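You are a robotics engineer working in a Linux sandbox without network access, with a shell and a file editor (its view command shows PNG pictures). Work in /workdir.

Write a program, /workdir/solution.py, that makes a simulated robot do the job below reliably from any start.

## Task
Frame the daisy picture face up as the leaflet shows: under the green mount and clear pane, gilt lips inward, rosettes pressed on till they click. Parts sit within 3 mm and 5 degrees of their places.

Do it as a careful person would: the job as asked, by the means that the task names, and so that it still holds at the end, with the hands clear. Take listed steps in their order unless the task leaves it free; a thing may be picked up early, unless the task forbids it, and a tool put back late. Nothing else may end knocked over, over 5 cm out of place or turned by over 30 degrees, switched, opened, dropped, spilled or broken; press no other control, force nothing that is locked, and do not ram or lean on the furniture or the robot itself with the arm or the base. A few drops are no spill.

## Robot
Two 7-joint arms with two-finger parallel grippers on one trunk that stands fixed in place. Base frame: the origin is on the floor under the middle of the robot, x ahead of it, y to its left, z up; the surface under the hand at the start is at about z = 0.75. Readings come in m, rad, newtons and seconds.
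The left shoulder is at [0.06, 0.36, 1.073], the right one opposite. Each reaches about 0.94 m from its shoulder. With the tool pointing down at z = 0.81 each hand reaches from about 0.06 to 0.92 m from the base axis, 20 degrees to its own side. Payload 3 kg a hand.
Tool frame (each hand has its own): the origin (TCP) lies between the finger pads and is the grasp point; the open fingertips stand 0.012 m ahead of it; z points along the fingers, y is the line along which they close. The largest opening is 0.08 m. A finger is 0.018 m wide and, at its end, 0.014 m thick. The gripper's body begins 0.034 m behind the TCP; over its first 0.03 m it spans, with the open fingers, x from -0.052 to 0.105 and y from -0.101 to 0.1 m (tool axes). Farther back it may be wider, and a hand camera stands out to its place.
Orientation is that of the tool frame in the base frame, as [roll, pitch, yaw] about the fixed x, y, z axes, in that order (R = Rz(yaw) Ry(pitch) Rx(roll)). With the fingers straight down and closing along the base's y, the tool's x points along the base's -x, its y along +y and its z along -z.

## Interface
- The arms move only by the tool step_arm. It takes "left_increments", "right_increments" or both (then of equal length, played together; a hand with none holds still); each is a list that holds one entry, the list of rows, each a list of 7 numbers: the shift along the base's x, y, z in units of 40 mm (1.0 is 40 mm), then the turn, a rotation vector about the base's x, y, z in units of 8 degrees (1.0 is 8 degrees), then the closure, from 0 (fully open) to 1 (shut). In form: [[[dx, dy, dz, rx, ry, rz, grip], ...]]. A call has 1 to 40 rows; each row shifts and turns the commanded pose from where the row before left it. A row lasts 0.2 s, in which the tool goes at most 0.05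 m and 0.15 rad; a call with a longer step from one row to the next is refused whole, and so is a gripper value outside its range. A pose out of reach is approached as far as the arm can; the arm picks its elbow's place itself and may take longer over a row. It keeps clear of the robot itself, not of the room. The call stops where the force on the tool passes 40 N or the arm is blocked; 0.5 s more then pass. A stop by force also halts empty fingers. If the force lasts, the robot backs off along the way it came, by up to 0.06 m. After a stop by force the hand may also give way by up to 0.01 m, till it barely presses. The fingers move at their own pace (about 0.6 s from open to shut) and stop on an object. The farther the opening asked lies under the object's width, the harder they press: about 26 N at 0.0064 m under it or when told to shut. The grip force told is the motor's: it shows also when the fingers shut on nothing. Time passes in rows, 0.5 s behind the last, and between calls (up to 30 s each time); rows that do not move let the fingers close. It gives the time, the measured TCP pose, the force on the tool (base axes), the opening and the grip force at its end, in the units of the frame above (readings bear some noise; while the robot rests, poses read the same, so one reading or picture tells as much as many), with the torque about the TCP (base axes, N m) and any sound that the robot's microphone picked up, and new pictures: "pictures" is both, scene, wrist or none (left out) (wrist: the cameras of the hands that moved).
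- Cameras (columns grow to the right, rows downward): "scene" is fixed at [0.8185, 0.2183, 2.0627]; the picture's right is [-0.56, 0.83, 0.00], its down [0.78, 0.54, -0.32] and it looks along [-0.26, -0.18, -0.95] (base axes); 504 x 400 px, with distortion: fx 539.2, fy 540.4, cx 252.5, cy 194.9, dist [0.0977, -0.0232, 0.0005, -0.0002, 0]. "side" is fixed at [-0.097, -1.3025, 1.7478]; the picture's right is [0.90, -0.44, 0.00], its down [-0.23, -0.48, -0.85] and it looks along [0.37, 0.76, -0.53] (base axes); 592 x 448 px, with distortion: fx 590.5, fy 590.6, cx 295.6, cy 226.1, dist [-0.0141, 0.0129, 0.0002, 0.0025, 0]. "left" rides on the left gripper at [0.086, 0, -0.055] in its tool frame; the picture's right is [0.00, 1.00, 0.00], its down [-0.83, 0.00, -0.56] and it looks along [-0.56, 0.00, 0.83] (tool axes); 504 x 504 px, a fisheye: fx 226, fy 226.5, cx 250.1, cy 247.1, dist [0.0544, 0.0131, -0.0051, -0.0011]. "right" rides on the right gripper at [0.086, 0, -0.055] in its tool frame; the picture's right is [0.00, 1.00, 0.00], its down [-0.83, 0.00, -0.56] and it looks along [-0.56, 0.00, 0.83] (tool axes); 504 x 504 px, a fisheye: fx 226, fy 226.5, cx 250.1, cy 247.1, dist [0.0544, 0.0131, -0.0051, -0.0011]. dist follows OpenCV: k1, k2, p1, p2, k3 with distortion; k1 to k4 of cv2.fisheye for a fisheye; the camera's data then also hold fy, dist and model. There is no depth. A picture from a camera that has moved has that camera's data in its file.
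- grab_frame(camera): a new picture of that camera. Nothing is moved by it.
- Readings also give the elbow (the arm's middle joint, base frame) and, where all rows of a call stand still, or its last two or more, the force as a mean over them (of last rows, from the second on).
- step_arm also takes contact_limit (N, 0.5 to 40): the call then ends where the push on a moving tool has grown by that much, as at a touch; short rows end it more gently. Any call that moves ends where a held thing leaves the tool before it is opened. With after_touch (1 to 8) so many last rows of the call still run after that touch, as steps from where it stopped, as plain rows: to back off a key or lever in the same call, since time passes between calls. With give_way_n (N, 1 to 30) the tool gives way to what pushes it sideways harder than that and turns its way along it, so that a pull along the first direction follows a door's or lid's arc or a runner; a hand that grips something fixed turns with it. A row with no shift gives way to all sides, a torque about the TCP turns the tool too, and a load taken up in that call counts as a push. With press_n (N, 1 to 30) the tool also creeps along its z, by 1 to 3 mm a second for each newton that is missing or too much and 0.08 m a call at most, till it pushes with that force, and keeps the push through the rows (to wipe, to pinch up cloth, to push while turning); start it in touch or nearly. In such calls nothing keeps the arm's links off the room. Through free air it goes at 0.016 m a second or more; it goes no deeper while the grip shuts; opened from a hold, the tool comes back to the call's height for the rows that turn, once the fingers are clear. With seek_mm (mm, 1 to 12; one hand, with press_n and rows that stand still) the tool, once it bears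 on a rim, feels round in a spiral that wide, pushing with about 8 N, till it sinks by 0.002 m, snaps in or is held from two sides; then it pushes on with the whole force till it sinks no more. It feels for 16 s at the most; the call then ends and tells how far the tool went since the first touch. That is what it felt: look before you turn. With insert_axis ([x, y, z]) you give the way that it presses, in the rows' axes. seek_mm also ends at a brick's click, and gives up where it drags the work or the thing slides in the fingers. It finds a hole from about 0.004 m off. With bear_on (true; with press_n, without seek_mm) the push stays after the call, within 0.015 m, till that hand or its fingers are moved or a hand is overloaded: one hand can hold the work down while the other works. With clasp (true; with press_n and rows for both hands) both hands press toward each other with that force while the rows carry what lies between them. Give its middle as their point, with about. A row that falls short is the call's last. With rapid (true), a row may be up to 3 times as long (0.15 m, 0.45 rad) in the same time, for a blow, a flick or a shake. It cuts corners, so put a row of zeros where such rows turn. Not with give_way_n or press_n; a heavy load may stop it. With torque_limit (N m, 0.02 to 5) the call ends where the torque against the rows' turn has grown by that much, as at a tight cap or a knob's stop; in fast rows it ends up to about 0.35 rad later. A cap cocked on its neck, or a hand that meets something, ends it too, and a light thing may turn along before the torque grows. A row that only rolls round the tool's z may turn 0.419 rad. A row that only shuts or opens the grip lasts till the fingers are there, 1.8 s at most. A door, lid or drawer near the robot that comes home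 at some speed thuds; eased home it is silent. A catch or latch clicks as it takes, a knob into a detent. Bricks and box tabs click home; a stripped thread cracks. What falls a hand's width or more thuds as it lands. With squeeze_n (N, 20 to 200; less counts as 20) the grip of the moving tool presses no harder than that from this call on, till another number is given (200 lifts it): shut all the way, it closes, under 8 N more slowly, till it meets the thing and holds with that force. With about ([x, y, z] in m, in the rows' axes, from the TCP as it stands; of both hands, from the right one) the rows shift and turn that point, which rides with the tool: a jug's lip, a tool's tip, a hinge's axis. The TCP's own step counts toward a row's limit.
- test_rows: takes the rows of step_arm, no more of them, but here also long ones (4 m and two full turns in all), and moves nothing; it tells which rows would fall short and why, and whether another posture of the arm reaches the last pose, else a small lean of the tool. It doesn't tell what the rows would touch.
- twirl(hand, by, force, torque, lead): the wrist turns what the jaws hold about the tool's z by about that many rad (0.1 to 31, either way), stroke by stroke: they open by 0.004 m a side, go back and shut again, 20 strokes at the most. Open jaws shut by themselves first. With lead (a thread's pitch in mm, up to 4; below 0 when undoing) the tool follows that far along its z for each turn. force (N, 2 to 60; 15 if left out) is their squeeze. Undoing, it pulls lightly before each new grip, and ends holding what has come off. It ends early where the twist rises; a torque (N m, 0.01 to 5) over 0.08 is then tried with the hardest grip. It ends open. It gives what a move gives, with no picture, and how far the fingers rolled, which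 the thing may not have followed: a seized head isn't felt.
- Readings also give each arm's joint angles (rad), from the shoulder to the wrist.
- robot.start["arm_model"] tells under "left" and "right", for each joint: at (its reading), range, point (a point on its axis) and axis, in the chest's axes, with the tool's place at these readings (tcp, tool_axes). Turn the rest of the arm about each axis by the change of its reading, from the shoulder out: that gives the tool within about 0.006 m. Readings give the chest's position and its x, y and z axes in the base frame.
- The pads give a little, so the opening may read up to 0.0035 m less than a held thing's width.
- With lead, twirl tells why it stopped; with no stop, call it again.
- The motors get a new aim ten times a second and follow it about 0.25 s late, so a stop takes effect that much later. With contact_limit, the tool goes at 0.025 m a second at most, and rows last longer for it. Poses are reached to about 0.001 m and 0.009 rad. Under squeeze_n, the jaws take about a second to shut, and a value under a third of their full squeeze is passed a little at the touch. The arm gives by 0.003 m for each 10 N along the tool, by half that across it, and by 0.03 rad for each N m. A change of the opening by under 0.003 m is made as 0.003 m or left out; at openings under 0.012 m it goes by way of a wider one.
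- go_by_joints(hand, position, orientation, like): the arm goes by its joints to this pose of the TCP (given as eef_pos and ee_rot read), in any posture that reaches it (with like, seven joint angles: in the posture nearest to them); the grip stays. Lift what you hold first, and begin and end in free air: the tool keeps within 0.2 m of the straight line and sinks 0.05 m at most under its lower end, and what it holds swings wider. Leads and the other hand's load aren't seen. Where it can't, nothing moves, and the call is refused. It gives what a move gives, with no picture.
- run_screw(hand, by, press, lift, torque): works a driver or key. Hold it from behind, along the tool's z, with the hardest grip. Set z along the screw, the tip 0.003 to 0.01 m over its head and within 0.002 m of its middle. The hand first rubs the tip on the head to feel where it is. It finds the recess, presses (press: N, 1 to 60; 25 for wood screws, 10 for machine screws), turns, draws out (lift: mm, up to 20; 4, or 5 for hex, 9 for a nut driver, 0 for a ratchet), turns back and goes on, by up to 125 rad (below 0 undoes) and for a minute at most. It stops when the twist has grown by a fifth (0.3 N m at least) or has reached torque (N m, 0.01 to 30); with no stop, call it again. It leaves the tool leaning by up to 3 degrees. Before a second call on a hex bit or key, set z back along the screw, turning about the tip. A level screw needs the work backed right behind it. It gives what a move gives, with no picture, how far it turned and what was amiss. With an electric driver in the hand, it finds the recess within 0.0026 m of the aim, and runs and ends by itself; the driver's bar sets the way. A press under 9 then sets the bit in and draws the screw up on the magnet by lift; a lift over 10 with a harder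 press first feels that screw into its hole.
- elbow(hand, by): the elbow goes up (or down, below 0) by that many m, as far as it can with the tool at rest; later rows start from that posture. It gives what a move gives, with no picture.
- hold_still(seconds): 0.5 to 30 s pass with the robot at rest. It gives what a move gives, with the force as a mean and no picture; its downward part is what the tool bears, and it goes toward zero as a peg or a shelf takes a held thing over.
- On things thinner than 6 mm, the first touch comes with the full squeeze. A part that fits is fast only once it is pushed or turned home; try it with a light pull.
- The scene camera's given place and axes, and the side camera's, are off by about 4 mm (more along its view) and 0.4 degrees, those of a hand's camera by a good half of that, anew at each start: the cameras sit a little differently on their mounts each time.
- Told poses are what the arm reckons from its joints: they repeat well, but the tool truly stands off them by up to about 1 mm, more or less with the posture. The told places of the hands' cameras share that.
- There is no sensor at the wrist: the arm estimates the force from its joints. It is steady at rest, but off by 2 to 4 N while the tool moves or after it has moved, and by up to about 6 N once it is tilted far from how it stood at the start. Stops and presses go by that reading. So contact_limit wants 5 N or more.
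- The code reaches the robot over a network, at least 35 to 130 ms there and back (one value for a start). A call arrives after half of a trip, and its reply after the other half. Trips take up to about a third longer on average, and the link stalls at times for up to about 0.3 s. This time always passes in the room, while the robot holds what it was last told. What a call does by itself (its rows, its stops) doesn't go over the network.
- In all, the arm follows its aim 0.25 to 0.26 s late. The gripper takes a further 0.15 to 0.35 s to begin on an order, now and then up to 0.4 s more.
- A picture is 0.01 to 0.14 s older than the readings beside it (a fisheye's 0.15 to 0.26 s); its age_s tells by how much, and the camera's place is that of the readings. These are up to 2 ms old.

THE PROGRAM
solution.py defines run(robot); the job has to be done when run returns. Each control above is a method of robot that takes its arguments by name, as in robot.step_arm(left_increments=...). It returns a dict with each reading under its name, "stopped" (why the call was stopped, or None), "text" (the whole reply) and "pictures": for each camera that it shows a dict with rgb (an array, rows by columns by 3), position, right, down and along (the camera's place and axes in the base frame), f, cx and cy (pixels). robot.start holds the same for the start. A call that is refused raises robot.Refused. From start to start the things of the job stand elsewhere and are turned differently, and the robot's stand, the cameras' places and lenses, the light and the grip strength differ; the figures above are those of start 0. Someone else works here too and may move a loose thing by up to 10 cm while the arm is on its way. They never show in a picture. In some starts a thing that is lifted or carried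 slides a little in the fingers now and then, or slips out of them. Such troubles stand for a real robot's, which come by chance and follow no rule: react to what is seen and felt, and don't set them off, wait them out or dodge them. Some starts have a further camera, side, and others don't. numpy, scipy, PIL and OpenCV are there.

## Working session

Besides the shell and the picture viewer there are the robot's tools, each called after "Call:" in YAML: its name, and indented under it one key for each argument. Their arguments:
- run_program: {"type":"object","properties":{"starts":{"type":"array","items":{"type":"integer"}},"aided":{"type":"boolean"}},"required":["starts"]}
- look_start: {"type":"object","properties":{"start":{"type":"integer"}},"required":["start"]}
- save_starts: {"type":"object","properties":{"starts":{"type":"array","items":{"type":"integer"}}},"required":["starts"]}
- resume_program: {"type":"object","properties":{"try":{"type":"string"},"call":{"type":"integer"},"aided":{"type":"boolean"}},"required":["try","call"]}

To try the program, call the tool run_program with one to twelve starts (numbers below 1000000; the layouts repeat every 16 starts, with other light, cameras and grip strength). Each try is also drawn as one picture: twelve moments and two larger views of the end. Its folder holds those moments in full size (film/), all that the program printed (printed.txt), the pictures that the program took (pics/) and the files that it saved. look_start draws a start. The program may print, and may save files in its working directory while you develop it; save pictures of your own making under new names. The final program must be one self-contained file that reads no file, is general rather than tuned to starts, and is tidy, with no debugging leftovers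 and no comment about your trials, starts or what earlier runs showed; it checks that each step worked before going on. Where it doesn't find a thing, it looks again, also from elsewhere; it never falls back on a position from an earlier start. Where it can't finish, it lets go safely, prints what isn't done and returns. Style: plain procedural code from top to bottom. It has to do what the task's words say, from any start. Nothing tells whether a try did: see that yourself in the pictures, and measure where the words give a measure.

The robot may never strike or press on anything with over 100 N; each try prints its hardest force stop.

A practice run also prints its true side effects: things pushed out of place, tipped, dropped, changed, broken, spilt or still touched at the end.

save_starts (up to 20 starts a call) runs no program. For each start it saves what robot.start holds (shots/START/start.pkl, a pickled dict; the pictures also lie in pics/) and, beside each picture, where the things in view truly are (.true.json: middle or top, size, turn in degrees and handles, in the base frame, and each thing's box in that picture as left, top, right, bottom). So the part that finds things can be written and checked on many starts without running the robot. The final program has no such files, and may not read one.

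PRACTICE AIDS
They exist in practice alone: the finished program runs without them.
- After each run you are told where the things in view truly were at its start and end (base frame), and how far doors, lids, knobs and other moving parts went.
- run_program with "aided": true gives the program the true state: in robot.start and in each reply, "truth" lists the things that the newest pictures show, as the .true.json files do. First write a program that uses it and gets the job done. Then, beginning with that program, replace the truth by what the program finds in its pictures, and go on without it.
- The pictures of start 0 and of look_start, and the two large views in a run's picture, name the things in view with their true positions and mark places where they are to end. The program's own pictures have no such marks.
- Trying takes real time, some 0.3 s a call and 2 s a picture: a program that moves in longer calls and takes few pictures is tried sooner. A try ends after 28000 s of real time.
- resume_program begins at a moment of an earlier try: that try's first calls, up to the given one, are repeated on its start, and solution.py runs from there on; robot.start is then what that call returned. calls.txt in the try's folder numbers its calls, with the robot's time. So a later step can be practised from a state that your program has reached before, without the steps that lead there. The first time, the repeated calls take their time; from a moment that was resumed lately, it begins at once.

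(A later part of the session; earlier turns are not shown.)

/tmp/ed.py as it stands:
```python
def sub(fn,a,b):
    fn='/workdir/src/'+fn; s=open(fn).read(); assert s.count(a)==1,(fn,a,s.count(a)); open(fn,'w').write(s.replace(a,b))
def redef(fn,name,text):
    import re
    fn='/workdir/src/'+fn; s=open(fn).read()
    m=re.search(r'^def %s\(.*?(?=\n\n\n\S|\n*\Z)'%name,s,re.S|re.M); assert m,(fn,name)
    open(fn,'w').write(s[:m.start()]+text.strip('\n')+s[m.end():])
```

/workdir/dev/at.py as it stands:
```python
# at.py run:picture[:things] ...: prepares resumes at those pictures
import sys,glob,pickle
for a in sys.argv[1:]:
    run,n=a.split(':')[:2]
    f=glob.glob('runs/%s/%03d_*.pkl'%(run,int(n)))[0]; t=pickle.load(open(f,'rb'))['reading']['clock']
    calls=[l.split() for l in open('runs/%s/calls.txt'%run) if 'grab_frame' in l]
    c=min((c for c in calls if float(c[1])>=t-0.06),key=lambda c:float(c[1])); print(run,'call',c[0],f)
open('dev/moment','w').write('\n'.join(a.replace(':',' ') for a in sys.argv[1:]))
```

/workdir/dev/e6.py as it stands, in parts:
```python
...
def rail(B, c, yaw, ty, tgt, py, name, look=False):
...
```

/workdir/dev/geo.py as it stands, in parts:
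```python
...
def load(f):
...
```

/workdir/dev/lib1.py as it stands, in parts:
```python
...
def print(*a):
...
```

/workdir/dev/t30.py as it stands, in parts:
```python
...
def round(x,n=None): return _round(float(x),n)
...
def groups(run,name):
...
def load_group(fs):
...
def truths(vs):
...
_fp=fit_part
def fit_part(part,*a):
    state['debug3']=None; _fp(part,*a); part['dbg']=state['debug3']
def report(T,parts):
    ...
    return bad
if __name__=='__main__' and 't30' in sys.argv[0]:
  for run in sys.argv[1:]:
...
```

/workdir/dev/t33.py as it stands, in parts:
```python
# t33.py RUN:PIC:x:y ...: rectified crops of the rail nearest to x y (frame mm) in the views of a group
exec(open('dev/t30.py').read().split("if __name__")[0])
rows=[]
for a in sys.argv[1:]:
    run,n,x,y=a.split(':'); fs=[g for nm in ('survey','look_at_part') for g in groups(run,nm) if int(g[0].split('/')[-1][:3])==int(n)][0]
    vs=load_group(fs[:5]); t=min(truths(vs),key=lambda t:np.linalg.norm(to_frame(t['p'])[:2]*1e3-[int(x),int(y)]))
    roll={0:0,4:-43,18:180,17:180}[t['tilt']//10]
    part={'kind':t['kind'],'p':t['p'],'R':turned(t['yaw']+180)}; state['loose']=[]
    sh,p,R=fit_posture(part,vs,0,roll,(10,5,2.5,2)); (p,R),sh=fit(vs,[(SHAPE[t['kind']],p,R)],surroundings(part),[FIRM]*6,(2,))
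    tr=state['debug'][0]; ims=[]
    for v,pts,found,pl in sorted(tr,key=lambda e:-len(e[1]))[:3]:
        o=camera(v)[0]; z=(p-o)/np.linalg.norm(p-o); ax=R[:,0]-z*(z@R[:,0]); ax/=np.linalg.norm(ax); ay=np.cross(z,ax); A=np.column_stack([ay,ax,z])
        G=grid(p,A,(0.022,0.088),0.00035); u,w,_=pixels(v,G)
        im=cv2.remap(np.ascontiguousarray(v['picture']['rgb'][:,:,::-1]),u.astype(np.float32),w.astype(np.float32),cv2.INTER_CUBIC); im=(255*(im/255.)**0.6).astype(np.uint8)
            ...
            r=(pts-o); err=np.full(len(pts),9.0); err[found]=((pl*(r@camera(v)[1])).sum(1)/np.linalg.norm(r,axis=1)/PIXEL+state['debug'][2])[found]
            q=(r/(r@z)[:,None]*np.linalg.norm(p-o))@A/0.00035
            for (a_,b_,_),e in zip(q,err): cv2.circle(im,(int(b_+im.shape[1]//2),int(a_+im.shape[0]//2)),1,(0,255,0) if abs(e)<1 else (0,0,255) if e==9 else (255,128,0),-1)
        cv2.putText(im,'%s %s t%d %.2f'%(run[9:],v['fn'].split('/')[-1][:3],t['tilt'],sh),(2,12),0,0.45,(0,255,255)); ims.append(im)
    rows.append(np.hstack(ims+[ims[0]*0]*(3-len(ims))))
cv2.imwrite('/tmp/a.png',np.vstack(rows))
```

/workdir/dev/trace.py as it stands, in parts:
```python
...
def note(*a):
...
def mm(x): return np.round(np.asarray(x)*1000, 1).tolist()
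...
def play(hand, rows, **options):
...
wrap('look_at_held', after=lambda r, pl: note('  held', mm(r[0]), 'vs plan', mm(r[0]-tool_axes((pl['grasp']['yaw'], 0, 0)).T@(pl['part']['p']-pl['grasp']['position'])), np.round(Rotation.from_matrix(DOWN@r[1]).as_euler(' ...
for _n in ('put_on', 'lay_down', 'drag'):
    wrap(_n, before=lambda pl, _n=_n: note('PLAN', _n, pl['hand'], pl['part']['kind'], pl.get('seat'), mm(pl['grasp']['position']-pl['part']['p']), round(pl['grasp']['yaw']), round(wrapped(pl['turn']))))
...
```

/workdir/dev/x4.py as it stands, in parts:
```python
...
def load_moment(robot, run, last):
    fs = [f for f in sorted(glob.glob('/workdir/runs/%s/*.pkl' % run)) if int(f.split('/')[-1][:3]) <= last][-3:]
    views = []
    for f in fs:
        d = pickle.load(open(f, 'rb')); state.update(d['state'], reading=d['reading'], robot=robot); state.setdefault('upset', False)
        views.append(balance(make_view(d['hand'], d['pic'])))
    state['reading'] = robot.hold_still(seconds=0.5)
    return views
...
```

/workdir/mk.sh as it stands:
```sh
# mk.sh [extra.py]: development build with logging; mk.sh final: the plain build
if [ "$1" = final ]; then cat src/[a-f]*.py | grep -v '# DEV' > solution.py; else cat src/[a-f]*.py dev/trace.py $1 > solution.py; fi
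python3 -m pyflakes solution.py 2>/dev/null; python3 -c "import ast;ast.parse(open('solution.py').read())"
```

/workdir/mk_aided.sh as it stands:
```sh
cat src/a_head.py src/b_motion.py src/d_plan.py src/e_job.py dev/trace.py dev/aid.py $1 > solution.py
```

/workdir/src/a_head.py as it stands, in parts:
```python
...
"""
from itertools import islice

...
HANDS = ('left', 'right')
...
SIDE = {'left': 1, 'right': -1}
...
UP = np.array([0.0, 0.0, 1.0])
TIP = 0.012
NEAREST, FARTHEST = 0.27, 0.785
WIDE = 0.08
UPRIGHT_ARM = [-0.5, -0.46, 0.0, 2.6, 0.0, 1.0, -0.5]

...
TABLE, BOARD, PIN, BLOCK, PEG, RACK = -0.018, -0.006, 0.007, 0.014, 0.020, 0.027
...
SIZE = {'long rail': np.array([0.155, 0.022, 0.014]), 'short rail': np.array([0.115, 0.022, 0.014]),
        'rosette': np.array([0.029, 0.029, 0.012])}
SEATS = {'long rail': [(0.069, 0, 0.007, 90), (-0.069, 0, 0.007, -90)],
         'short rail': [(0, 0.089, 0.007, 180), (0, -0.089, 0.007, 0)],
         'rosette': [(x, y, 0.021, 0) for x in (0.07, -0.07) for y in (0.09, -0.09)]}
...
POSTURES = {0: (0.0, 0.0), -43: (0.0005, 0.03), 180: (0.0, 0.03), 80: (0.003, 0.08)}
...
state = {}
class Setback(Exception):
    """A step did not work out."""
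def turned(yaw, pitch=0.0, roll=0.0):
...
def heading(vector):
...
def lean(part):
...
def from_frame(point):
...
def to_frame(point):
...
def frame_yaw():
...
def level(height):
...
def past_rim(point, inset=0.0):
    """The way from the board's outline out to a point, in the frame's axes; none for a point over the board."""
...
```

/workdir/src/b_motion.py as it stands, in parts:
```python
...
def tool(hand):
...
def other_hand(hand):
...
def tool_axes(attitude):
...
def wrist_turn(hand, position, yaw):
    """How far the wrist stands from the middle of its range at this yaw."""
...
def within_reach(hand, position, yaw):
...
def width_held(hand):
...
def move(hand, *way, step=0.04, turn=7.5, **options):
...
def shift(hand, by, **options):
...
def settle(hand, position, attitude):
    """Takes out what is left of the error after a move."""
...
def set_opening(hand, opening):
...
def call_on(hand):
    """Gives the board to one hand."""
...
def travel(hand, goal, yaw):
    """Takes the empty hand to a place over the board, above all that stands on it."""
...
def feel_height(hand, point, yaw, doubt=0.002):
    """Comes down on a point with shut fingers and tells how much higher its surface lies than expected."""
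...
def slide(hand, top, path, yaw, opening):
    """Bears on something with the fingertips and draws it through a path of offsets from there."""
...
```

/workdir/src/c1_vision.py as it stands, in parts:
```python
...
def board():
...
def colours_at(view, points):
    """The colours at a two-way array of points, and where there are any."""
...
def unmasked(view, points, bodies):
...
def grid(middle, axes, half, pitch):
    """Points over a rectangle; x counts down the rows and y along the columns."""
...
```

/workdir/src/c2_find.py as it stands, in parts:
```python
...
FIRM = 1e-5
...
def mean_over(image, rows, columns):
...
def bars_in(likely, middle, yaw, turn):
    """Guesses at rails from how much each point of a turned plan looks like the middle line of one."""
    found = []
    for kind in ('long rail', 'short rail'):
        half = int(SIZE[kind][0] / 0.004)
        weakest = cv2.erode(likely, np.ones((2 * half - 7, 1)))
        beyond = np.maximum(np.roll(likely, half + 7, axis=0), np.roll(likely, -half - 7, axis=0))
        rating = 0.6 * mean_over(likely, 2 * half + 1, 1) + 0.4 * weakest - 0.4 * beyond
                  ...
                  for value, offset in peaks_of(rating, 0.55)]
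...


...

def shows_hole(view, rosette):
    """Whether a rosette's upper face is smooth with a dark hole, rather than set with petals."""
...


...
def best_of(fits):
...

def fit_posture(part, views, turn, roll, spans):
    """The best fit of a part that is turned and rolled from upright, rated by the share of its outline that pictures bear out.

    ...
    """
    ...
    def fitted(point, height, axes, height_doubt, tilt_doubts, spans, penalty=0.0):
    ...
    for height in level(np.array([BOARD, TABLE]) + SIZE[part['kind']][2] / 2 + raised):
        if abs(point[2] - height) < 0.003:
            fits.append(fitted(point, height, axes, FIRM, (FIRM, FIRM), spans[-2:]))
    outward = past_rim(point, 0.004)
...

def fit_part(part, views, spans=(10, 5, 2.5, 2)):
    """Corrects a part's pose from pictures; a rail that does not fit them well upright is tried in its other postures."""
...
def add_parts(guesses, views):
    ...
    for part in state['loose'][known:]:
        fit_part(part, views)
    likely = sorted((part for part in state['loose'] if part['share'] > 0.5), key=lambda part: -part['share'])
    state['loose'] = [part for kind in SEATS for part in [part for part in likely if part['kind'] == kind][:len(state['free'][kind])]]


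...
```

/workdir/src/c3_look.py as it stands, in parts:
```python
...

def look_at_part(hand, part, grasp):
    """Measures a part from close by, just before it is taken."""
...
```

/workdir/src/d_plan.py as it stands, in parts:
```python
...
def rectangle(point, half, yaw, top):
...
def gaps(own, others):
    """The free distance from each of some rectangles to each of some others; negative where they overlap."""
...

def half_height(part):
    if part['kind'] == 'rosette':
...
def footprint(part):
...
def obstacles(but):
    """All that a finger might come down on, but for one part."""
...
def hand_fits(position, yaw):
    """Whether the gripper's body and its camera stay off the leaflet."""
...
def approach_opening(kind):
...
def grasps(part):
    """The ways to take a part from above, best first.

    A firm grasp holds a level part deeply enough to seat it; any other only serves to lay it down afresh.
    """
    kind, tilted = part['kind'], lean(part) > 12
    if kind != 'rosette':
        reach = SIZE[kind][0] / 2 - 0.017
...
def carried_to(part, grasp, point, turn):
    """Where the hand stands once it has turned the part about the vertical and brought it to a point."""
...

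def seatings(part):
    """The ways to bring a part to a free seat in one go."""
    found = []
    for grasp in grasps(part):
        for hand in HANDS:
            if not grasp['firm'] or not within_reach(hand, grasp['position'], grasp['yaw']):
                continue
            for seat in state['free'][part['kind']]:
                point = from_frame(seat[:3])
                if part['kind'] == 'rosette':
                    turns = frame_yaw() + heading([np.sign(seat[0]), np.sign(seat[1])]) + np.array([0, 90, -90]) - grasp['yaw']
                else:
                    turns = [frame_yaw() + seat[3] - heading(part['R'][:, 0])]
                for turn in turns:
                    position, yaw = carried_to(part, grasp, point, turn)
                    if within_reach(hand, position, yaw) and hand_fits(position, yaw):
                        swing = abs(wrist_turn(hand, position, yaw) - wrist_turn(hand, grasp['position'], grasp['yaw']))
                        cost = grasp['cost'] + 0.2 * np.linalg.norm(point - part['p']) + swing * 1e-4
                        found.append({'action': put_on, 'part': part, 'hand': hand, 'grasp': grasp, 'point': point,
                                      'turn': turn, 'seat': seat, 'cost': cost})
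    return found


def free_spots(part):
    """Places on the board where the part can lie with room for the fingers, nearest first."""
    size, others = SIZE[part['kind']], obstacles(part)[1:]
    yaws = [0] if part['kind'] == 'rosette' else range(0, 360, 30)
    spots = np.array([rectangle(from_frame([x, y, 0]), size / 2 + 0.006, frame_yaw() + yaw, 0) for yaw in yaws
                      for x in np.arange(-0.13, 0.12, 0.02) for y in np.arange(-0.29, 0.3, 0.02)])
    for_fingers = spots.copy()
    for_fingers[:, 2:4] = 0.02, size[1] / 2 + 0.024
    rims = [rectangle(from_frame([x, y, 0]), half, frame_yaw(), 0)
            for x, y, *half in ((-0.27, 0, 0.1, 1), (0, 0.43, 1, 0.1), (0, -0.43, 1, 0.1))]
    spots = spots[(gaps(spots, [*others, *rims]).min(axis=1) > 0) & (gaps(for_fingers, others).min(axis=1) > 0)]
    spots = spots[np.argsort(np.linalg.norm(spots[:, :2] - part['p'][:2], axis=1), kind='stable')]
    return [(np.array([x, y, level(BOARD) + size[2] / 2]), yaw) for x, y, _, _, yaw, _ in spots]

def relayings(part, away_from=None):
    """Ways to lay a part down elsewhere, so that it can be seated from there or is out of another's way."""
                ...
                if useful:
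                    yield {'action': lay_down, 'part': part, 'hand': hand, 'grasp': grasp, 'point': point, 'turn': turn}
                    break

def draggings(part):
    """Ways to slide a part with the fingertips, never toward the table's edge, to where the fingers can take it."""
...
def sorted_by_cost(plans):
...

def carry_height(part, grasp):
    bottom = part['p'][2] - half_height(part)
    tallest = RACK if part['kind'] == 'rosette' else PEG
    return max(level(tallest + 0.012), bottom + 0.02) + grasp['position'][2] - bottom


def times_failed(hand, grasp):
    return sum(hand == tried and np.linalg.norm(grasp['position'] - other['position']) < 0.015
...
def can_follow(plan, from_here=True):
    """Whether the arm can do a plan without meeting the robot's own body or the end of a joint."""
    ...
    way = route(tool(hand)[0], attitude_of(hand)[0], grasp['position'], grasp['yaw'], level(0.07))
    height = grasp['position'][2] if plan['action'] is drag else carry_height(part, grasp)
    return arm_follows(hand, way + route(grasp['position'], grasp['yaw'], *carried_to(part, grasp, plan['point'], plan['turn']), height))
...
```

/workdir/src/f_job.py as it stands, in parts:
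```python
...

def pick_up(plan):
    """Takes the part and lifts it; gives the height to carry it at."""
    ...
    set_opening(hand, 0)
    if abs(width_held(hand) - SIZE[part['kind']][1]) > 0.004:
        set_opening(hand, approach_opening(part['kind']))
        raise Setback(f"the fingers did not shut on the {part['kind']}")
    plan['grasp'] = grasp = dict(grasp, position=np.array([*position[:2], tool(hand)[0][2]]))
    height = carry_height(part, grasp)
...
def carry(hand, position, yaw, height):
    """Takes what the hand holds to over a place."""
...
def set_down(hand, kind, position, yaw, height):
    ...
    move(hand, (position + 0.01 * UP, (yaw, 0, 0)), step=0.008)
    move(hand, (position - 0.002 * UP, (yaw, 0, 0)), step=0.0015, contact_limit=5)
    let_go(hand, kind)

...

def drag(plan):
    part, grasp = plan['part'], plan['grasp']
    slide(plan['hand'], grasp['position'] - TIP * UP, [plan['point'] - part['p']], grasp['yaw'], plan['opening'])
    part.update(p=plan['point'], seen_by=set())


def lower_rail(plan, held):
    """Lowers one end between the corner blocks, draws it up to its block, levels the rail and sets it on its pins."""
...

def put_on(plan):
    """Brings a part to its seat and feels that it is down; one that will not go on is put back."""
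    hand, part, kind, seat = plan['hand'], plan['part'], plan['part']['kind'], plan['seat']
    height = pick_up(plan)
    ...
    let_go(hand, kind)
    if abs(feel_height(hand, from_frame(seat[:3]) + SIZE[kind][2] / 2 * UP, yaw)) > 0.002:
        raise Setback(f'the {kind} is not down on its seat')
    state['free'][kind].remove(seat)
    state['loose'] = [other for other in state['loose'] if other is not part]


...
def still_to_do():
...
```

```bash
cd /workdir && sed -e 's/fit_posture(part,vs,0,roll,(10,5,2.5,2))/fit_posture(part,vs,int(tn),int(roll),(10,5,2.5,2))/; s/run,n,x,y=a/run,n,x,y,tn,roll=a/; /roll={0/d; s/(0.022,0.088),0.00035/(0.025,0.075),0.0002/; s/@A\/0.00035/@A\/0.0002/; s/\[ims\[0\]\*0\]\*(3-len(ims))/[]/; s/key=lambda e:-len(e\[1\]))\[:3\]/key=lambda e:-len(e[1]))[:2]/; s/vs=load_group(fs\[:5\])/vs=load_group(fs[-2:] if len(fs)<5 else fs[:5])/; s/if int(g\[0\].split(.\/.)\[-1\]\[:3\])==int(n)/if any(int(f.split("\/")[-1][:3])==int(n) for f in g)/' dev/t33.py > dev/t35.py; python3 dev/t35.py 044_start5:105:68:151:0:180 044_start5:105:68:151:180:-43 044_start5:93:-8:-160:0:180 044_start5:75:-17:-148:0:-43
```

```text
(no output)
```

View /tmp/a.png

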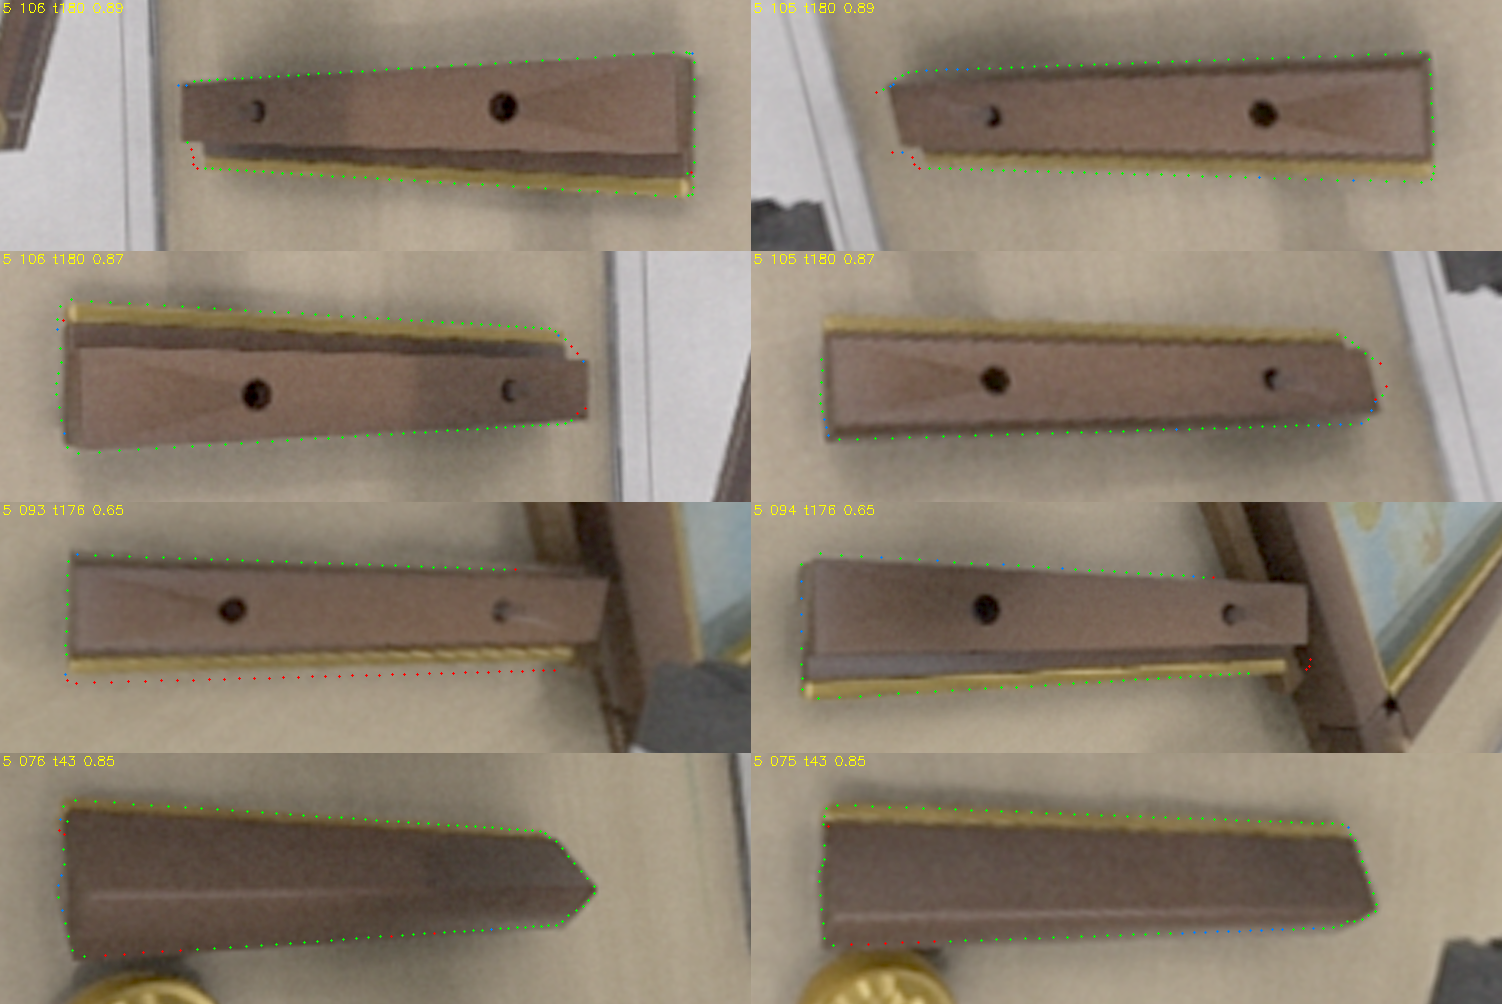

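```bash
cd /workdir && python3 - <<'E'
exec(open('/tmp/ed.py').read())
redef('c2_find.py','shows_hole','''
def shows_peg_hole(view, rosette):
    """Whether a rosette's upper face is smooth with a dark hole, rather than set with petals."""
    spokes = np.array([rosette['R'] @ turned(angle)[:, 0] for angle in range(0, 360, 6)])
    radii = (0.0005, 0.001, 0.0015, 0.007, 0.008, 0.009)
    colours, _ = colours_at(view, rosette['p'] + 0.004 * rosette['R'][:, 2] + np.multiply.outer(radii, spokes))
    middle, ring = np.log(colours[..., :2].mean(axis=-1)).reshape(2, 3, -1).mean(axis=1)
    return np.median(ring) - middle.mean() > max(0.15, 8 * np.abs(ring - np.roll(ring, 2)).mean())


def shows_pin_hole(view, rail):
    """Whether a rail's upper face has a spot on it that is much darker than the wood all round."""
    along = rail['R'][:, 0]
    points = grid(rail['p'] + 0.007 * UP, np.column_stack([along, np.cross(UP, along)]), (SIZE[rail['kind']][0] / 2 - 0.01, 0.011), 0.001)
    colours, shown = colours_at(view, points)
    light = np.where(shown & unmasked(view, points, []), np.log(mean_over(colours.mean(axis=-1), 2, 2)), np.nan)
    around = np.min([light[:-10, 4:-4], light[10:, 4:-4], light[5:-5, :-8], light[5:-5, 8:]], axis=0)
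    state['debug4'] = np.nan_to_num(around - light[5:-5, 4:-4]).max()  # DEV
    return np.nan_to_num(around - light[5:-5, 4:-4]).max() > 0.3
''')
redef('c2_find.py','fit_part','''
def fit_part(part, views, rolls):
    """Corrects a part's pose from pictures; a rail that does not fit them well in the first posture is tried in the others."""
    fits = [fit_posture(part, views, 0, rolls[0])]
    if fits[0][0] < 0.88 and part['kind'] != 'rosette':
        fits += [fit_posture(part, views, turn, roll) for roll in rolls for turn in (0, 180) if turn or roll != rolls[0]]
        state['debug3'] = [round(found[0], 2) for found in fits]  # DEV
    return dict(zip(('share', 'p', 'R'), best_of(fits)))
''')
sub('c2_find.py','"""Corrects a part\'s pose from pictures; a rail that does not fit them well in the first posture is tried in the others."""','"""A part\'s pose and rating from pictures; a rail that does not fit them well in the first posture is tried in the others."""')
sub('c2_find.py',"def fit_posture(part, views, turn, roll, spans):","def fit_posture(part, views, turn, roll, spans=(10, 5, 2.5, 2)):")
sub('c2_find.py',"        fit_part(part, views)\n","        part.update(fit_part(part, views, list(POSTURES)))\n")
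sub('c3_look.py',"""    fit_part(part, views)
    if part['kind'] == 'rosette' and all(shows_hole(view, part) for view in views):
        part['share'], part['p'], part['R'] = fit_posture(part, views, 0, 180, (10, 5, 2.5, 2))
""","""    face_up = dict(part, **fit_part(part, views, [roll for roll in POSTURES if roll != 180]))
    holes = any((shows_peg_hole if part['kind'] == 'rosette' else shows_pin_hole)(view, face_up) for view in views)
    part.update(fit_part(part, views, [180]) if holes else face_up)
""")
s=open('dev/t30.py').read()
s=s.replace("state['debug3']=None; _fp(part,*a); part['dbg']=state['debug3']","state['debug3']=None; r=_fp(part,*a); return dict(r,dbg=state['debug3'])")
open('dev/t30.py','w').write(s)
E
cat > dev/t34.py <<'E'
# close looks at rails against truth
exec(open('dev/t30.py').read().split("if __name__")[0])
n=0; worst=0
for run in sys.argv[1:]:
    for fs in groups(run,'look_at_part'):
      for i in range(0,len(fs),2):
        d=pickle.load(open(fs[i],'rb'))
        if abs(np.linalg.det(d['state']['frame'][1])-1)>2e-3 or not d['state']['free']['short rail']: continue
        views=load_group(fs[i:i+2]); P=tool(views[-1]['hand'])[0]; kind=still_to_do()[0]
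        part=min([p for p in state['loose'] if p['kind']==kind],key=lambda p:gaps([footprint(p)],[rectangle(P,(0,0),0,0)]).min())
        T=[t for t in truths(views) if t['kind']==kind and np.linalg.norm(t['p']-part['p'])<0.03]
        if d['truth'] and not T: continue
        face_up = dict(part, **fit_part(part, views, [roll for roll in POSTURES if roll != 180]))
        H=[(shows_pin_hole(v,face_up),round(state['debug4'],2)) for v in views]; holes=any(h[0] for h in H)
        if not holes: worst=max(worst,*[h[1] for h in H])
        part.update(fit_part(part, views, [180]) if holes else face_up); r=report(T[:1],[part]) if T else []; n+=1
        if r or holes or lean(part)>12 or part['share']<0.8: print(run,fs[i].split('/')[-1][:3],*(r or [part['dbg'],round(lean(part))]),[h[1] for h in H],flush=True)
print(n,worst)
E
export OMP_NUM_THREADS=1; ( (python3 dev/t34.py 044_start{0,1,2,3} 043_start{119,120,121,123,124,125,126,127}) > /tmp/o1 2>&1 &  (python3 dev/t34.py 044_start{4,5,6,7} 043_start{128..131}) > /tmp/o2 2>&1; wait); cat /tmp/o1 /tmp/o2
```

```text
044_start1 034 MISSED long rail [17, -65, 13] yaw -148 tilt 42 FALSE long rail [45, -50, 22] yaw 44 lean 26 sh 0.11 [0.07, 0.11]
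044_start1 043 ok long rail [17, -66, 13] yaw -148 tilt 42 sh 0.76[0.69, 0.5, 0.76, 0.6, 0.03, 0.1] [0.05, 0.07]
044_start1 052 ok long rail [7, -153, 1] yaw 179 tilt 43 sh 0.86[0.7, 0.57, 0.86, 0.68, 0.08, 0.21] [0.04, 0.08]
044_start1 054 ok long rail [10, -150, 1] yaw -180 tilt 43 sh 0.79[0.7, 0.45, 0.79, 0.54, 0.31, 0.19] [0.05, 0.08]
044_start2 037 WRONG long rail [132, -275, 0] yaw 10 tilt 0: off [5, 0, 1] dyaw 0 lean 0 sh 0.88None [0.04, 0.06]
043_start123 027 [0.7, 0.36, 0.78, 0.41, 0.5, 0.44] 3 [0.07, 0.05]
043_start126 022 [0.72, 0.37, 0.56, 0.32, 0.29, 0.25] 0 [0.09, 0.09]
66 0.22
044_start5 022 ok long rail [4, -306, 0] yaw -83 tilt 0 sh 0.53[0.53, 0.22, 0.3, 0.3, 0.16, 0.14] [0.05, 0.12]
044_start5 040 [0.81, 0.26, 0.67, 0.42, 0.11, 0.14] 14 [0.03, 0.04]
044_start5 075 ok short rail [-17, -148, 1] yaw 169 tilt 43 sh 0.83[0.62, 0.46, 0.83, 0.5, 0.25, 0.15] [0.04, 0.09]
044_start5 084 ok short rail [-13, -152, 11] yaw -112 tilt 39 sh 0.80[0.8, 0.24, 0.77, 0.49, 0.08, 0.17] [0.04, 0.05]
044_start5 093 WRONG short rail [-8, -160, 4] yaw -119 tilt 176: off [-2, -1, 10] dyaw -0 lean 174 sh 0.76[0.38, 0.76] [1.38, 1.82]
044_start5 103 ok short rail [1, 90, 14] yaw -180 tilt 180 sh 0.66[0.27, 0.66] [2.34, 2.19]
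044_start5 105 WRONG short rail [68, 151, 0] yaw -1 tilt 180: off [-2, -1, 6] dyaw -0 lean 180 sh 0.76[0.33, 0.76] [1.78, 1.96]
044_start5 117 ok short rail [0, 85, 14] yaw 180 tilt 173 sh 0.77[0.61, 0.77] [2.18, 2.0]
044_start5 119 ok short rail [0, 85, 14] yaw 180 tilt 173 sh 0.75[0.65, 0.75] [2.1, 2.04]
044_start5 121 WRONG short rail [69, 150, 0] yaw 0 tilt 180: off [-1, 0, 5] dyaw -0 lean 180 sh 0.76[0.37, 0.76] [1.46, 2.05]
044_start6 022 ok long rail [-2, -235, 0] yaw -90 tilt 0 sh 0.49[0.49, 0.29, 0.19, 0.23, 0.15, 0.07] [0.06, 0.01]
044_start6 054 [0.84, 0.45, 0.81, 0.68, -0.08, 0.64] 12 [0.03, 0.03]
044_start6 056 [0.82, 0.45, 0.68, 0.6, 0.13, 0.4] 14 [0.05, 0.04]
043_start130 022 [0.46, 0.35, 0.43, 0.37, 0.2, 0.04] 0 [0.04, 0.02]
55 0.12
```

```bash
cd /workdir && python3 - <<'E'
exec(open('/tmp/ed.py').read())
sub('c2_find.py',"""    state['debug4'] = np.nan_to_num(around - light[5:-5, 4:-4]).max()  # DEV
    return np.nan_to_num(around - light[5:-5, 4:-4]).max() > 0.3""","""    return bool((around - light[5:-5, 4:-4] > 0.6).any())""")
sub('c2_find.py',"""        if abs(point[2] - height) < 0.003:
            fits.append(fitted(point, height, axes, FIRM, (FIRM, FIRM), spans[-2:]))""","""        if abs(point[2] - height) < (0.008 if roll else 0.003):
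            fits.append(fitted(point, height, axes, FIRM, (FIRM, FIRM), spans if roll else spans[-2:]))""")
redef('a_head.py','seated','''
def at_seat(kind, seat):
    return {'kind': kind, 'p': from_frame(seat[:3]), 'R': turned(frame_yaw() + seat[3])}


def seated():
    """The rails and rosettes that are in their places."""
    return [at_seat(kind, seat) for kind, seats in SEATS.items() for seat in seats if seat not in state['free'][kind]]
''')
sub('d_plan.py',"""    A firm grasp holds a level part deeply enough to seat it; any other only serves to lay it down afresh.
    \"\"\"
    kind, tilted = part['kind'], lean(part) > 12
""","""    A firm grasp holds a level part deeply enough to seat it or pass it on; any other only serves to lay it down afresh.
    \"\"\"
    kind, tilted = part['kind'], is_tilted(part)
""")
sub('d_plan.py',"def half_height(part):","""def is_tilted(part):
    return 12 < lean(part) < 168


def half_height(part):""")
redef('d_plan.py','seatings','''
def seatings(part):
    """The ways to bring a part that lies face up to a free seat in one go."""
    kind, found = part['kind'], []
    high = [outline for outline in (footprint(other) for other in state['loose'] if other is not part) if outline[5] > level(0.01)]
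    for grasp in grasps(part) if lean(part) < 90 else ():
        for hand, seat in product(HANDS, state['free'][kind]):
            if not grasp['firm'] or not within_reach(hand, grasp['position'], grasp['yaw']):
                continue
            goal = at_seat(kind, seat)
            if kind == 'rosette':
                turns = frame_yaw() + heading(np.sign(seat)) + np.array([0, 90, -90]) - grasp['yaw']
            else:
                turns = [heading(goal['R'][:, 0]) - heading(part['R'][:, 0])]
            for turn in turns:
                position, yaw = carried_to(part, grasp, goal['p'], turn)
                blocked = high and gaps([footprint(goal), rectangle(position, (0.009, 0.03), yaw, 0)], high).min() < 0.001
                if within_reach(hand, position, yaw) and hand_fits(position, yaw) and not blocked:
                    swing = abs(wrist_turn(hand, position, yaw) - wrist_turn(hand, grasp['position'], grasp['yaw']))
                    cost = grasp['cost'] + 0.2 * np.linalg.norm(goal['p'] - part['p']) + swing * 1e-4
                    found.append({'action': put_on, 'part': part, 'hand': hand, 'grasp': grasp, 'point': goal['p'],
                                  'turn': turn, 'seat': seat, 'cost': cost})
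    return found


def pressings(part):
    """The ways to press home a rosette that sits on a peg already; lifting it might lift the frame."""
    for hand, seat, turn in product(HANDS, state['free']['rosette'], (0, 90, -90)):
        point, yaw = from_frame(seat[:3]), frame_yaw() + heading(np.sign(seat)) + turn
        on_peg = part['kind'] == 'rosette' and np.linalg.norm(part['p'] - point) < 0.008 and lean(part) < 20
        position = point + (SIZE['rosette'][2] / 2 + TIP) * UP
        if on_peg and not part.get('pressed') and within_reach(hand, position, yaw) and hand_fits(position, yaw):
            yield {'action': press_home, 'part': part, 'hand': hand, 'grasp': {'position': position, 'yaw': yaw},
                   'point': point, 'turn': 0, 'seat': seat, 'cost': 1e-4 * abs(wrist_turn(hand, position, yaw)) - 1}
''')
redef('d_plan.py','relayings','''
def laying(part, hand, grasp, spots, away_from=None):
    """How a hand can lay down the part it holds, so that it can be seated from there or is out of another's way; or None."""
    for point, spot_yaw in spots:
        turn = 0 if part['kind'] == 'rosette' else spot_yaw - heading(part['R'][:, 0])
        position, yaw = carried_to(part, grasp, point, turn)
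        if not (within_reach(hand, position, yaw) and hand_fits(position, yaw)):
            continue
        before = dict(part)
        part.update(p=point, R=turned(spot_yaw))
        if away_from is None:
            useful = any(can_follow(plan, from_here=False) for plan in sorted_by_cost(seatings(part))[:2])
        else:
            useful = gaps([footprint(part)], [footprint(away_from)]).min() > 0.03
        part.update(before)
        if useful:
            return {'action': lay_down, 'part': part, 'hand': hand, 'grasp': grasp, 'point': point, 'turn': turn}
    return None


def relayings(part, away_from=None):
    """Ways to take a part and lay it down elsewhere."""
    spots = free_spots(part)
    for grasp, hand in product(grasps(part), HANDS):
        plan = within_reach(hand, grasp['position'], grasp['yaw']) and laying(part, hand, grasp, spots, away_from)
        if plan:
            yield plan


def turnings_over(part):
    """Ways to take a part that lies face down, so that the other hand can take it over and lay it down face up."""
    size, spots = SIZE[part['kind']], free_spots(part)
    for grasp, hand in product(grasps(part) if lean(part) > 90 else (), HANDS):
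        along = turned(grasp['yaw'])[:, 0]
        offset = (grasp['position'] - part['p']) @ along
        offset -= 0 if part['kind'] == 'rosette' else np.copysign(HANDS_APART, offset)
        if grasp['firm'] and abs(offset) < size[0] / 2 - 0.014 and within_reach(hand, grasp['position'], grasp['yaw']):
            second = {'position': part['p'] + offset * along + (TIP + 0.0035 - size[2] / 2) * UP, 'yaw': grasp['yaw']}
            then = laying(part, other_hand(hand), second, spots)
            if then:
                yield {'action': turn_over, 'part': part, 'hand': hand, 'grasp': grasp, 'point': part['p'], 'turn': 0, 'then': then}
''')
redef('d_plan.py','draggings','''
def strokes(part, top, path):
    """The ways in which a hand has room to bear on a part's top and draw it through a path of offsets."""
    along, others = part['R'][:, 0], obstacles(part)
    others = others[others[:, 5] > part['p'][2] + SIZE[part['kind']][2] / 2 - 0.002]
    aside, apart = (0.009, 0.0) if part['kind'] == 'rosette' else (0.03, 0.03)
    for (turn, opening), side, hand in product(((90, apart), (-90, apart), (0, 0), (180, 0)), (0, 1, -1), HANDS):
        position, yaw = top + side * aside * along + TIP * UP, heading(along) + turn
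        places = [position] + [position + by for by in path]
        room = gaps([rectangle(place, (0.009, 0.014 + opening / 2), yaw, 0) for place in places], others).min() > 0
        if room and all(within_reach(hand, place, yaw) and hand_fits(place, yaw) for place in places):
            yield {'action': drag, 'part': part, 'hand': hand, 'grasp': {'position': position, 'yaw': yaw},
                   'point': part['p'] + path[-1], 'turn': 0, 'opening': opening, 'path': path}


def rightings(part):
    """Ways to roll a rail that has tipped over on the board back onto its base, by a stroke across its ridge."""
    axes = part['R']
    if part['kind'] != 'rosette' and 25 < lean(part) < 115 and abs(axes[2, 0]) < 0.05 and part['p'][2] < level(0.007):
        ridge = part['p'] + axes @ (np.sign(axes[2]) * SIZE[part['kind']] / 2 * (0, 1, 1))
        stroke = -0.0003 * lean(part) * turned(heading(axes[:, 2]))[:, 0]
        for plan in strokes(part, ridge, [stroke]):
            yield dict(plan, point=part['p'] + 0.45 * stroke)


def sliding_paths(part):
    """Paths of offsets along which a part has room to slide, shortest first and never toward the table's edge."""
    start, others = part['p'], obstacles(part)
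    others = others[others[:, 5] > start[2] - half_height(part) + 0.004]
    least = np.minimum(gaps([footprint(part)], others)[0] - 0.002, 0.004)
    paths, reached = [[(0, 0)]], {(0, 0)}
    for path in paths:
        for dx, dy in ((1, 0), (-1, 0), (0, 1), (0, -1), (1, 1), (1, -1), (-1, 1), (-1, -1)):
            cell = (path[-1][0] + dx, path[-1][1] + dy)
            if cell in reached or len(path) > 20:
                continue
            reached.add(cell)
            offsets = [state['frame'][1] @ [0.015 * x, 0.015 * y, 0] for x, y in path[1:] + [cell]]
            end = start + offsets[-1]
            outward = np.linalg.norm(past_rim(end)) > (0.09 if past_rim(start).any() else 0) or (dx < 0 and to_frame(end)[0] < -0.14)
            if not outward and (gaps([footprint(dict(part, p=end))], others) >= least).all():
                paths.append(path + [cell])
                yield offsets


def draggings(part):
    """Ways to slide a part with the fingertips, a stretch at a time, to where the fingers can take it."""
    start = part['p']
    for path in sliding_paths(part):
        part['p'] = start + path[-1]
        useful = any(grasp['cost'] < 0.06 and (grasp['firm'] or is_tilted(part)) for grasp in grasps(part))
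        part['p'] = start
        if useful:
            yield from strokes(part, start + half_height(part) * UP, path[:7])
''')
redef('d_plan.py','carry_height','''
def carry_height(part, grasp):
    bottom = part['p'][2] - half_height(part)
    tops = [footprint(other)[5] for other in state['loose'] if other is not part]
    tallest = max([level(RACK if part['kind'] == 'rosette' else PEG), *tops])
    return max(tallest + 0.012, bottom + 0.02) + grasp['position'][2] - bottom
''')
redef('d_plan.py','choose','''
def clearings(parts):
    """Ways to take away whatever lies close to some parts or seats."""
    for part in parts:
        for other in sorted(state['loose'], key=lambda other: gaps([footprint(part)], [footprint(other)]).min()):
            if other is not part and gaps([footprint(part)], [footprint(other)]).min() < 0.025:
                yield from relayings(other, away_from=part)


def choose(kind):
    """The next thing to do toward seating the parts of one kind."""
    parts = [part for part in state['loose'] if part['kind'] == kind]
    refused = set()
    for plan in sorted_by_cost([plan for part in parts for plan in chain(pressings(part), seatings(part))]):
        key = (plan['hand'], id(plan['grasp']))
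        if key not in refused and len(refused) < 30 and can_follow(plan):
            return plan
        refused.add(key)
    detours = [islice(ways(part), 40) for ways in (rightings, turnings_over, relayings, draggings) for part in parts]
    for plan in chain(*detours, clearings(parts + [at_seat(kind, seat) for seat in state['free'][kind] if parts])):
        if can_follow(plan):
            return plan
    raise Setback(f'there is no way to take a {kind}' if parts else f'a {kind} is not to be seen')
''')
sub('a_head.py',"from itertools import islice","from itertools import chain, islice, product")
sub('a_head.py',"WIDE = 0.08\n","WIDE, HANDS_APART = 0.08, 0.05\n")
sub('d_plan.py',"height = grasp['position'][2] if plan['action'] is drag else","height = grasp['position'][2] if plan['action'] in (drag, press_home) else")

sub('f_job.py',"""    if abs(width_held(hand) - SIZE[part['kind']][1]) > 0.004:
        set_opening(hand, approach_opening(part['kind']))
        raise Setback(f"the fingers did not shut on the {part['kind']}")
""","""    check_held(hand, part)
""")
sub('f_job.py',"def pick_up(plan):","""def check_held(hand, part):
    _, width, thickness = SIZE[part['kind']]
    if not (thickness if is_tilted(part) else width) - 0.004 < width_held(hand) < width + 0.004:
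        set_opening(hand, approach_opening(part['kind']))
        raise Setback(f"the fingers did not shut on the {part['kind']}")


def pick_up(plan):""")
sub('f_job.py',"move(hand, (position - 0.002 * UP, (yaw, 0, 0)), step=0.0015, contact_limit=5)\n    let_go","move(hand, (position - 0.006 * UP, (yaw, 0, 0)), step=0.0015, contact_limit=5)\n    let_go")
redef('f_job.py','lay_down','''
def put_down(plan, height):
    """Lays the held part on a free spot of the board."""
    part = plan['part']
    goal, yaw = carried_to(part, plan['grasp'], plan['point'], plan['turn'])
    set_down(plan['hand'], part['kind'], goal + (half_height(part) - SIZE[part['kind']][2] / 2) * UP, yaw, height)
    part.update(p=plan['point'], R=turned(plan['turn'] + heading(part['R'][:, 0])), seen_by=set())


def lay_down(plan):
    put_down(plan, pick_up(plan))


def turn_over(plan):
    """Holds a part out sideways, takes it over from the far side with the other hand, and lays it down face up."""
    part, giver, taker = plan['part'], plan['hand'], plan['then']['hand']
    pick_up(plan)
    in_giver, in_taker = (tool_axes((grasp['yaw'], 0, 0)).T @ (part['p'] - grasp['position']) for grasp in (plan['grasp'], plan['then']['grasp']))
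    crossed = 45 if part['kind'] == 'rosette' else 0
    facing = {hand: (0, crossed * SIDE[hand], -90 * SIDE[hand]) for hand in HANDS}
    meeting, opening = np.array([state['frame'][0][0] - 0.04, 0, level(0.17)]), approach_opening(part['kind']) + 0.008
    carry(giver, meeting, 0, meeting[2])
    move(giver, (meeting, facing[giver]), turn=5)
    settle(giver, meeting, facing[giver])
    position = meeting + tool_axes(facing[giver]) @ in_giver - tool_axes(facing[taker]) @ in_taker
    apart = {hand: np.array([0, 0.1 * SIDE[hand], 0]) for hand in HANDS}
    state['parked'][taker] = False
    move(taker, (position + 2 * apart[taker], facing[taker], opening), (position + 0.3 * apart[taker], facing[taker]))
    move(taker, (position, facing[taker]), step=0.004, contact_limit=9)
    set_opening(taker, 0)
    note('  handover', mm(tool(taker)[0] - position), mm(width_held(taker)), state['reading'][taker + '_contact_force'])  # DEV
    taken = abs(width_held(taker) - SIZE[part['kind']][1]) < 0.004
    holder, idle = (taker, giver) if taken else (giver, taker)
    set_opening(idle, opening)
    shift(idle, 0.3 * apart[idle], step=0.005)
    shift(idle, apart[idle])
    call_on(holder)
    move(holder, (meeting, (0, 0, 0)), turn=5)
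    put_down(dict(plan['then'], hand=holder, grasp=plan['then']['grasp'] if taken else plan['grasp']), level(0.08))
''')
redef('f_job.py','drag','''
def drag(plan):
    part, grasp = plan['part'], plan['grasp']
    slide(plan['hand'], grasp['position'] - TIP * UP, plan['path'], grasp['yaw'], plan['opening'])
    part.update(p=plan['point'], seen_by=set())
    state['failed'].append((plan['hand'], grasp))
''')
sub('f_job.py',"""    if abs(feel_height(hand, from_frame(seat[:3]) + SIZE[kind][2] / 2 * UP, yaw)) > 0.002:
        raise Setback(f'the {kind} is not down on its seat')
    state['free'][kind].remove(seat)
    state['loose'] = [other for other in state['loose'] if other is not part]
""","""    if not is_home(plan, yaw):
        raise Setback(f'the {kind} is not down on its seat')


def press_home(plan):
    \"\"\"Presses on a rosette that has come to sit on its peg.\"\"\"
    hand, position, yaw = plan['hand'], plan['grasp']['position'], plan['grasp']['yaw']
    set_opening(hand, 0)
    travel(hand, position + 0.025 * UP, yaw)
    move(hand, (position - 0.003 * UP, (yaw, 0, 0)), step=0.0015, contact_limit=6)
    play(hand, [[0.0] * 6 + [1.0]] * 10, press_n=28)
    shift(hand, 0.03 * UP, step=0.012)
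    if not is_home(plan, yaw):
        plan['part'].update(pressed=True, seen_by=set())
""")
sub('f_job.py',"def put_on(plan):","""def is_home(plan, yaw):
    \"\"\"Feels whether a part is down on its seat, and if so counts it as done.\"\"\"
    part, seat = plan['part'], plan['seat']
    if abs(feel_height(plan['hand'], from_frame(seat[:3]) + SIZE[part['kind']][2] / 2 * UP, yaw)) > 0.002:
        return False
    state['free'][part['kind']].remove(seat)
    state['loose'] = [other for other in state['loose'] if other is not part]
    return True


def put_on(plan):""")
sub('f_job.py',"hand, part, kind, seat = plan['hand'], plan['part'], plan['part']['kind'], plan['seat']","hand, part, kind = plan['hand'], plan['part'], plan['part']['kind']")
s=open('dev/trace.py').read().replace("('put_on', 'lay_down', 'drag')","('put_on', 'lay_down', 'drag', 'turn_over', 'press_home')"); open('dev/trace.py','w').write(s)
s=open('dev/x4.py').read().replace("state.setdefault('upset', False)","state.setdefault('upset', False)\n        state['frames'] = {h: (p[0], turned(heading(p[1][:, 0]))) for h, p in state['frames'].items()}; state['frame'] = state['frame'][0], turned(frame_yaw())"); open('dev/x4.py','w').write(s)
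E
python3 dev/at.py 044_start2:128 044_start3:25 044_start4:25:2 044_start5:127 044_start0:73; sh mk.sh "dev/x4.py dev/x7.py"; ls runs/044_start2 | sed -n 126,131p;  ls runs/044_start5 | sed -n 126,130p; ls runs/044_start0 | sed -n 72,76p
```

```text
044_start2 call 696 runs/044_start2/128_check_frame.pkl
044_start3 call 187 runs/044_start3/025_check_frame.pkl
044_start4 call 186 runs/044_start4/025_check_frame.pkl
044_start5 call 794 runs/044_start5/127_check_frame.pkl
044_start0 call 492 runs/044_start0/073_check_frame.pkl
125_look_at_part.pkl
126_look_at_part.pkl
127_check_frame.pkl
128_check_frame.pkl
129_survey.pkl
130_survey.pkl
125_look_at_held.pkl
126_check_frame.pkl
127_check_frame.pkl
128_survey.pkl
129_survey.pkl
071_look_at_part.pkl
072_check_frame.pkl
073_check_frame.pkl
074_survey.pkl
075_survey.pkl
```

Call:
resume_program:
  try: "044_start2"
  call: 696

```text
start 2: the program ran to its end; ended at 1402 s after 66 calls; force stops 0; side effects: none; picture: runs/045_start2/film.png
truly, at the start (base frame, m): frame back middle [0.625, 0.07, 0.775], turned -90.0 degrees; finished daisy picture middle [0.615, 0.269, 0.851], turned 90.0 degrees; window mount middle [0.615, 0.324, 0.851], turned -90.0 degrees; acrylic pane middle [0.615, 0.369, 0.851], turned 90.0 degrees; long frame rail middle [0.758, -0.207, 0.769], turned 10.0 degrees; long frame rail middle [0.625, -0.165, 0.769], turned -90.0 degrees; short frame rail middle [0.57, -0.165, 0.769], turned -90.0 degrees; short frame rail middle [0.499, -0.224, 0.769], turned -69.0 degrees; corner rosette middle [0.496, 0.241, 0.768], turned 113.0 degrees; corner rosette middle [0.495, -0.019, 0.768], turned -104.0 degrees; corner rosette middle [0.464, 0.048, 0.768], turned 47.0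 degrees; corner rosette middle [0.676, -0.108, 0.768], turned 127.0 degrees; framing drawing board middle [0.715, 0.07, 0.773], turned -90.0 degrees; leaflet middle [0.872, 0.07, 0.895], turned -90.0 degrees
truly, at the end (base frame, m): frame back middle [0.626, 0.068, 0.775], turned -90.0 degrees; finished daisy picture middle [0.626, 0.068, 0.769], turned -90.0 degrees; window mount middle [0.625, 0.068, 0.771], turned -90.0 degrees; acrylic pane middle [0.625, 0.068, 0.773], turned -90.0 degrees; long frame rail middle [0.557, 0.068, 0.775], turned 90.0 degrees; long frame rail middle [0.695, 0.069, 0.775], turned -90.0 degrees; short frame rail middle [0.626, -0.021, 0.775], turned -180.0 degrees; short frame rail middle [0.625, 0.157, 0.775], turned 0.0 degrees; corner rosette middle [0.496, 0.24, 0.768], turned 113.0 degrees; corner rosette middle [0.497, -0.021, 0.768], turned -85.0 degrees; corner rosette middle [0.464, 0.047, 0.768], turned 47.0 degrees; corner rosette middle [0.695, -0.021, 0.789], turned 125.0 degrees
truly, parts that move: teal gift box left front ear turns from 90 (shut) to 0 (open) degrees: 0 at the start, 0 to 0 on the way, 0 at the end
1322.9 survey 
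         rosette [51.4, -178.0, -0.0] yaw -0 lean 0 sh 0.91 
         rosette [-130.8, 171.3, -0.0] yaw -0 lean 0 s
1345.5 close left rosette [-129.3, -90.0, 0.0] yaw 0 lean 180 sh 0.76
1361.8 close right rosette [51.5, -177.9, -0.0] yaw 0 lean 0 sh 1.00
1361.8 PLAN put_on right rosette (0.07, -0.09, 0.021, 0) [0.0, 0.0, 8.5] 45 0
1376.4   held [0.1, -0.6, 9.3] vs plan [0.1, -0.6, 0.9] [-0. -0. -0.]
1385.3    TEXT press_rosette ['the right tool went since the first touch: [0.0, 0.0004, -0.0028]', 'heard: snap', 'stopped in row 
1397.3   felt -1.3
```

```bash
cd /workdir && sed -i 's/    print(.\\n.\.join(l\[:130\].*$//' dev/x7.py && tail -4 dev/x7.py && python3 dev/at.py 044_start2:128:4 044_start3:25:2 044_start4:25:2 044_start5:127 044_start0:73; sh mk.sh "dev/x4.py dev/x7.py"
```

```text
    globals()['still_to_do'] = lambda: full() if len(full()) > goal else []
    globals()['MOST_SETBACKS'] = 2
    work(); withdraw()

044_start2 call 696 runs/044_start2/128_check_frame.pkl
044_start3 call 187 runs/044_start3/025_check_frame.pkl
044_start4 call 186 runs/044_start4/025_check_frame.pkl
044_start5 call 794 runs/044_start5/127_check_frame.pkl
044_start0 call 492 runs/044_start0/073_check_frame.pkl
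```

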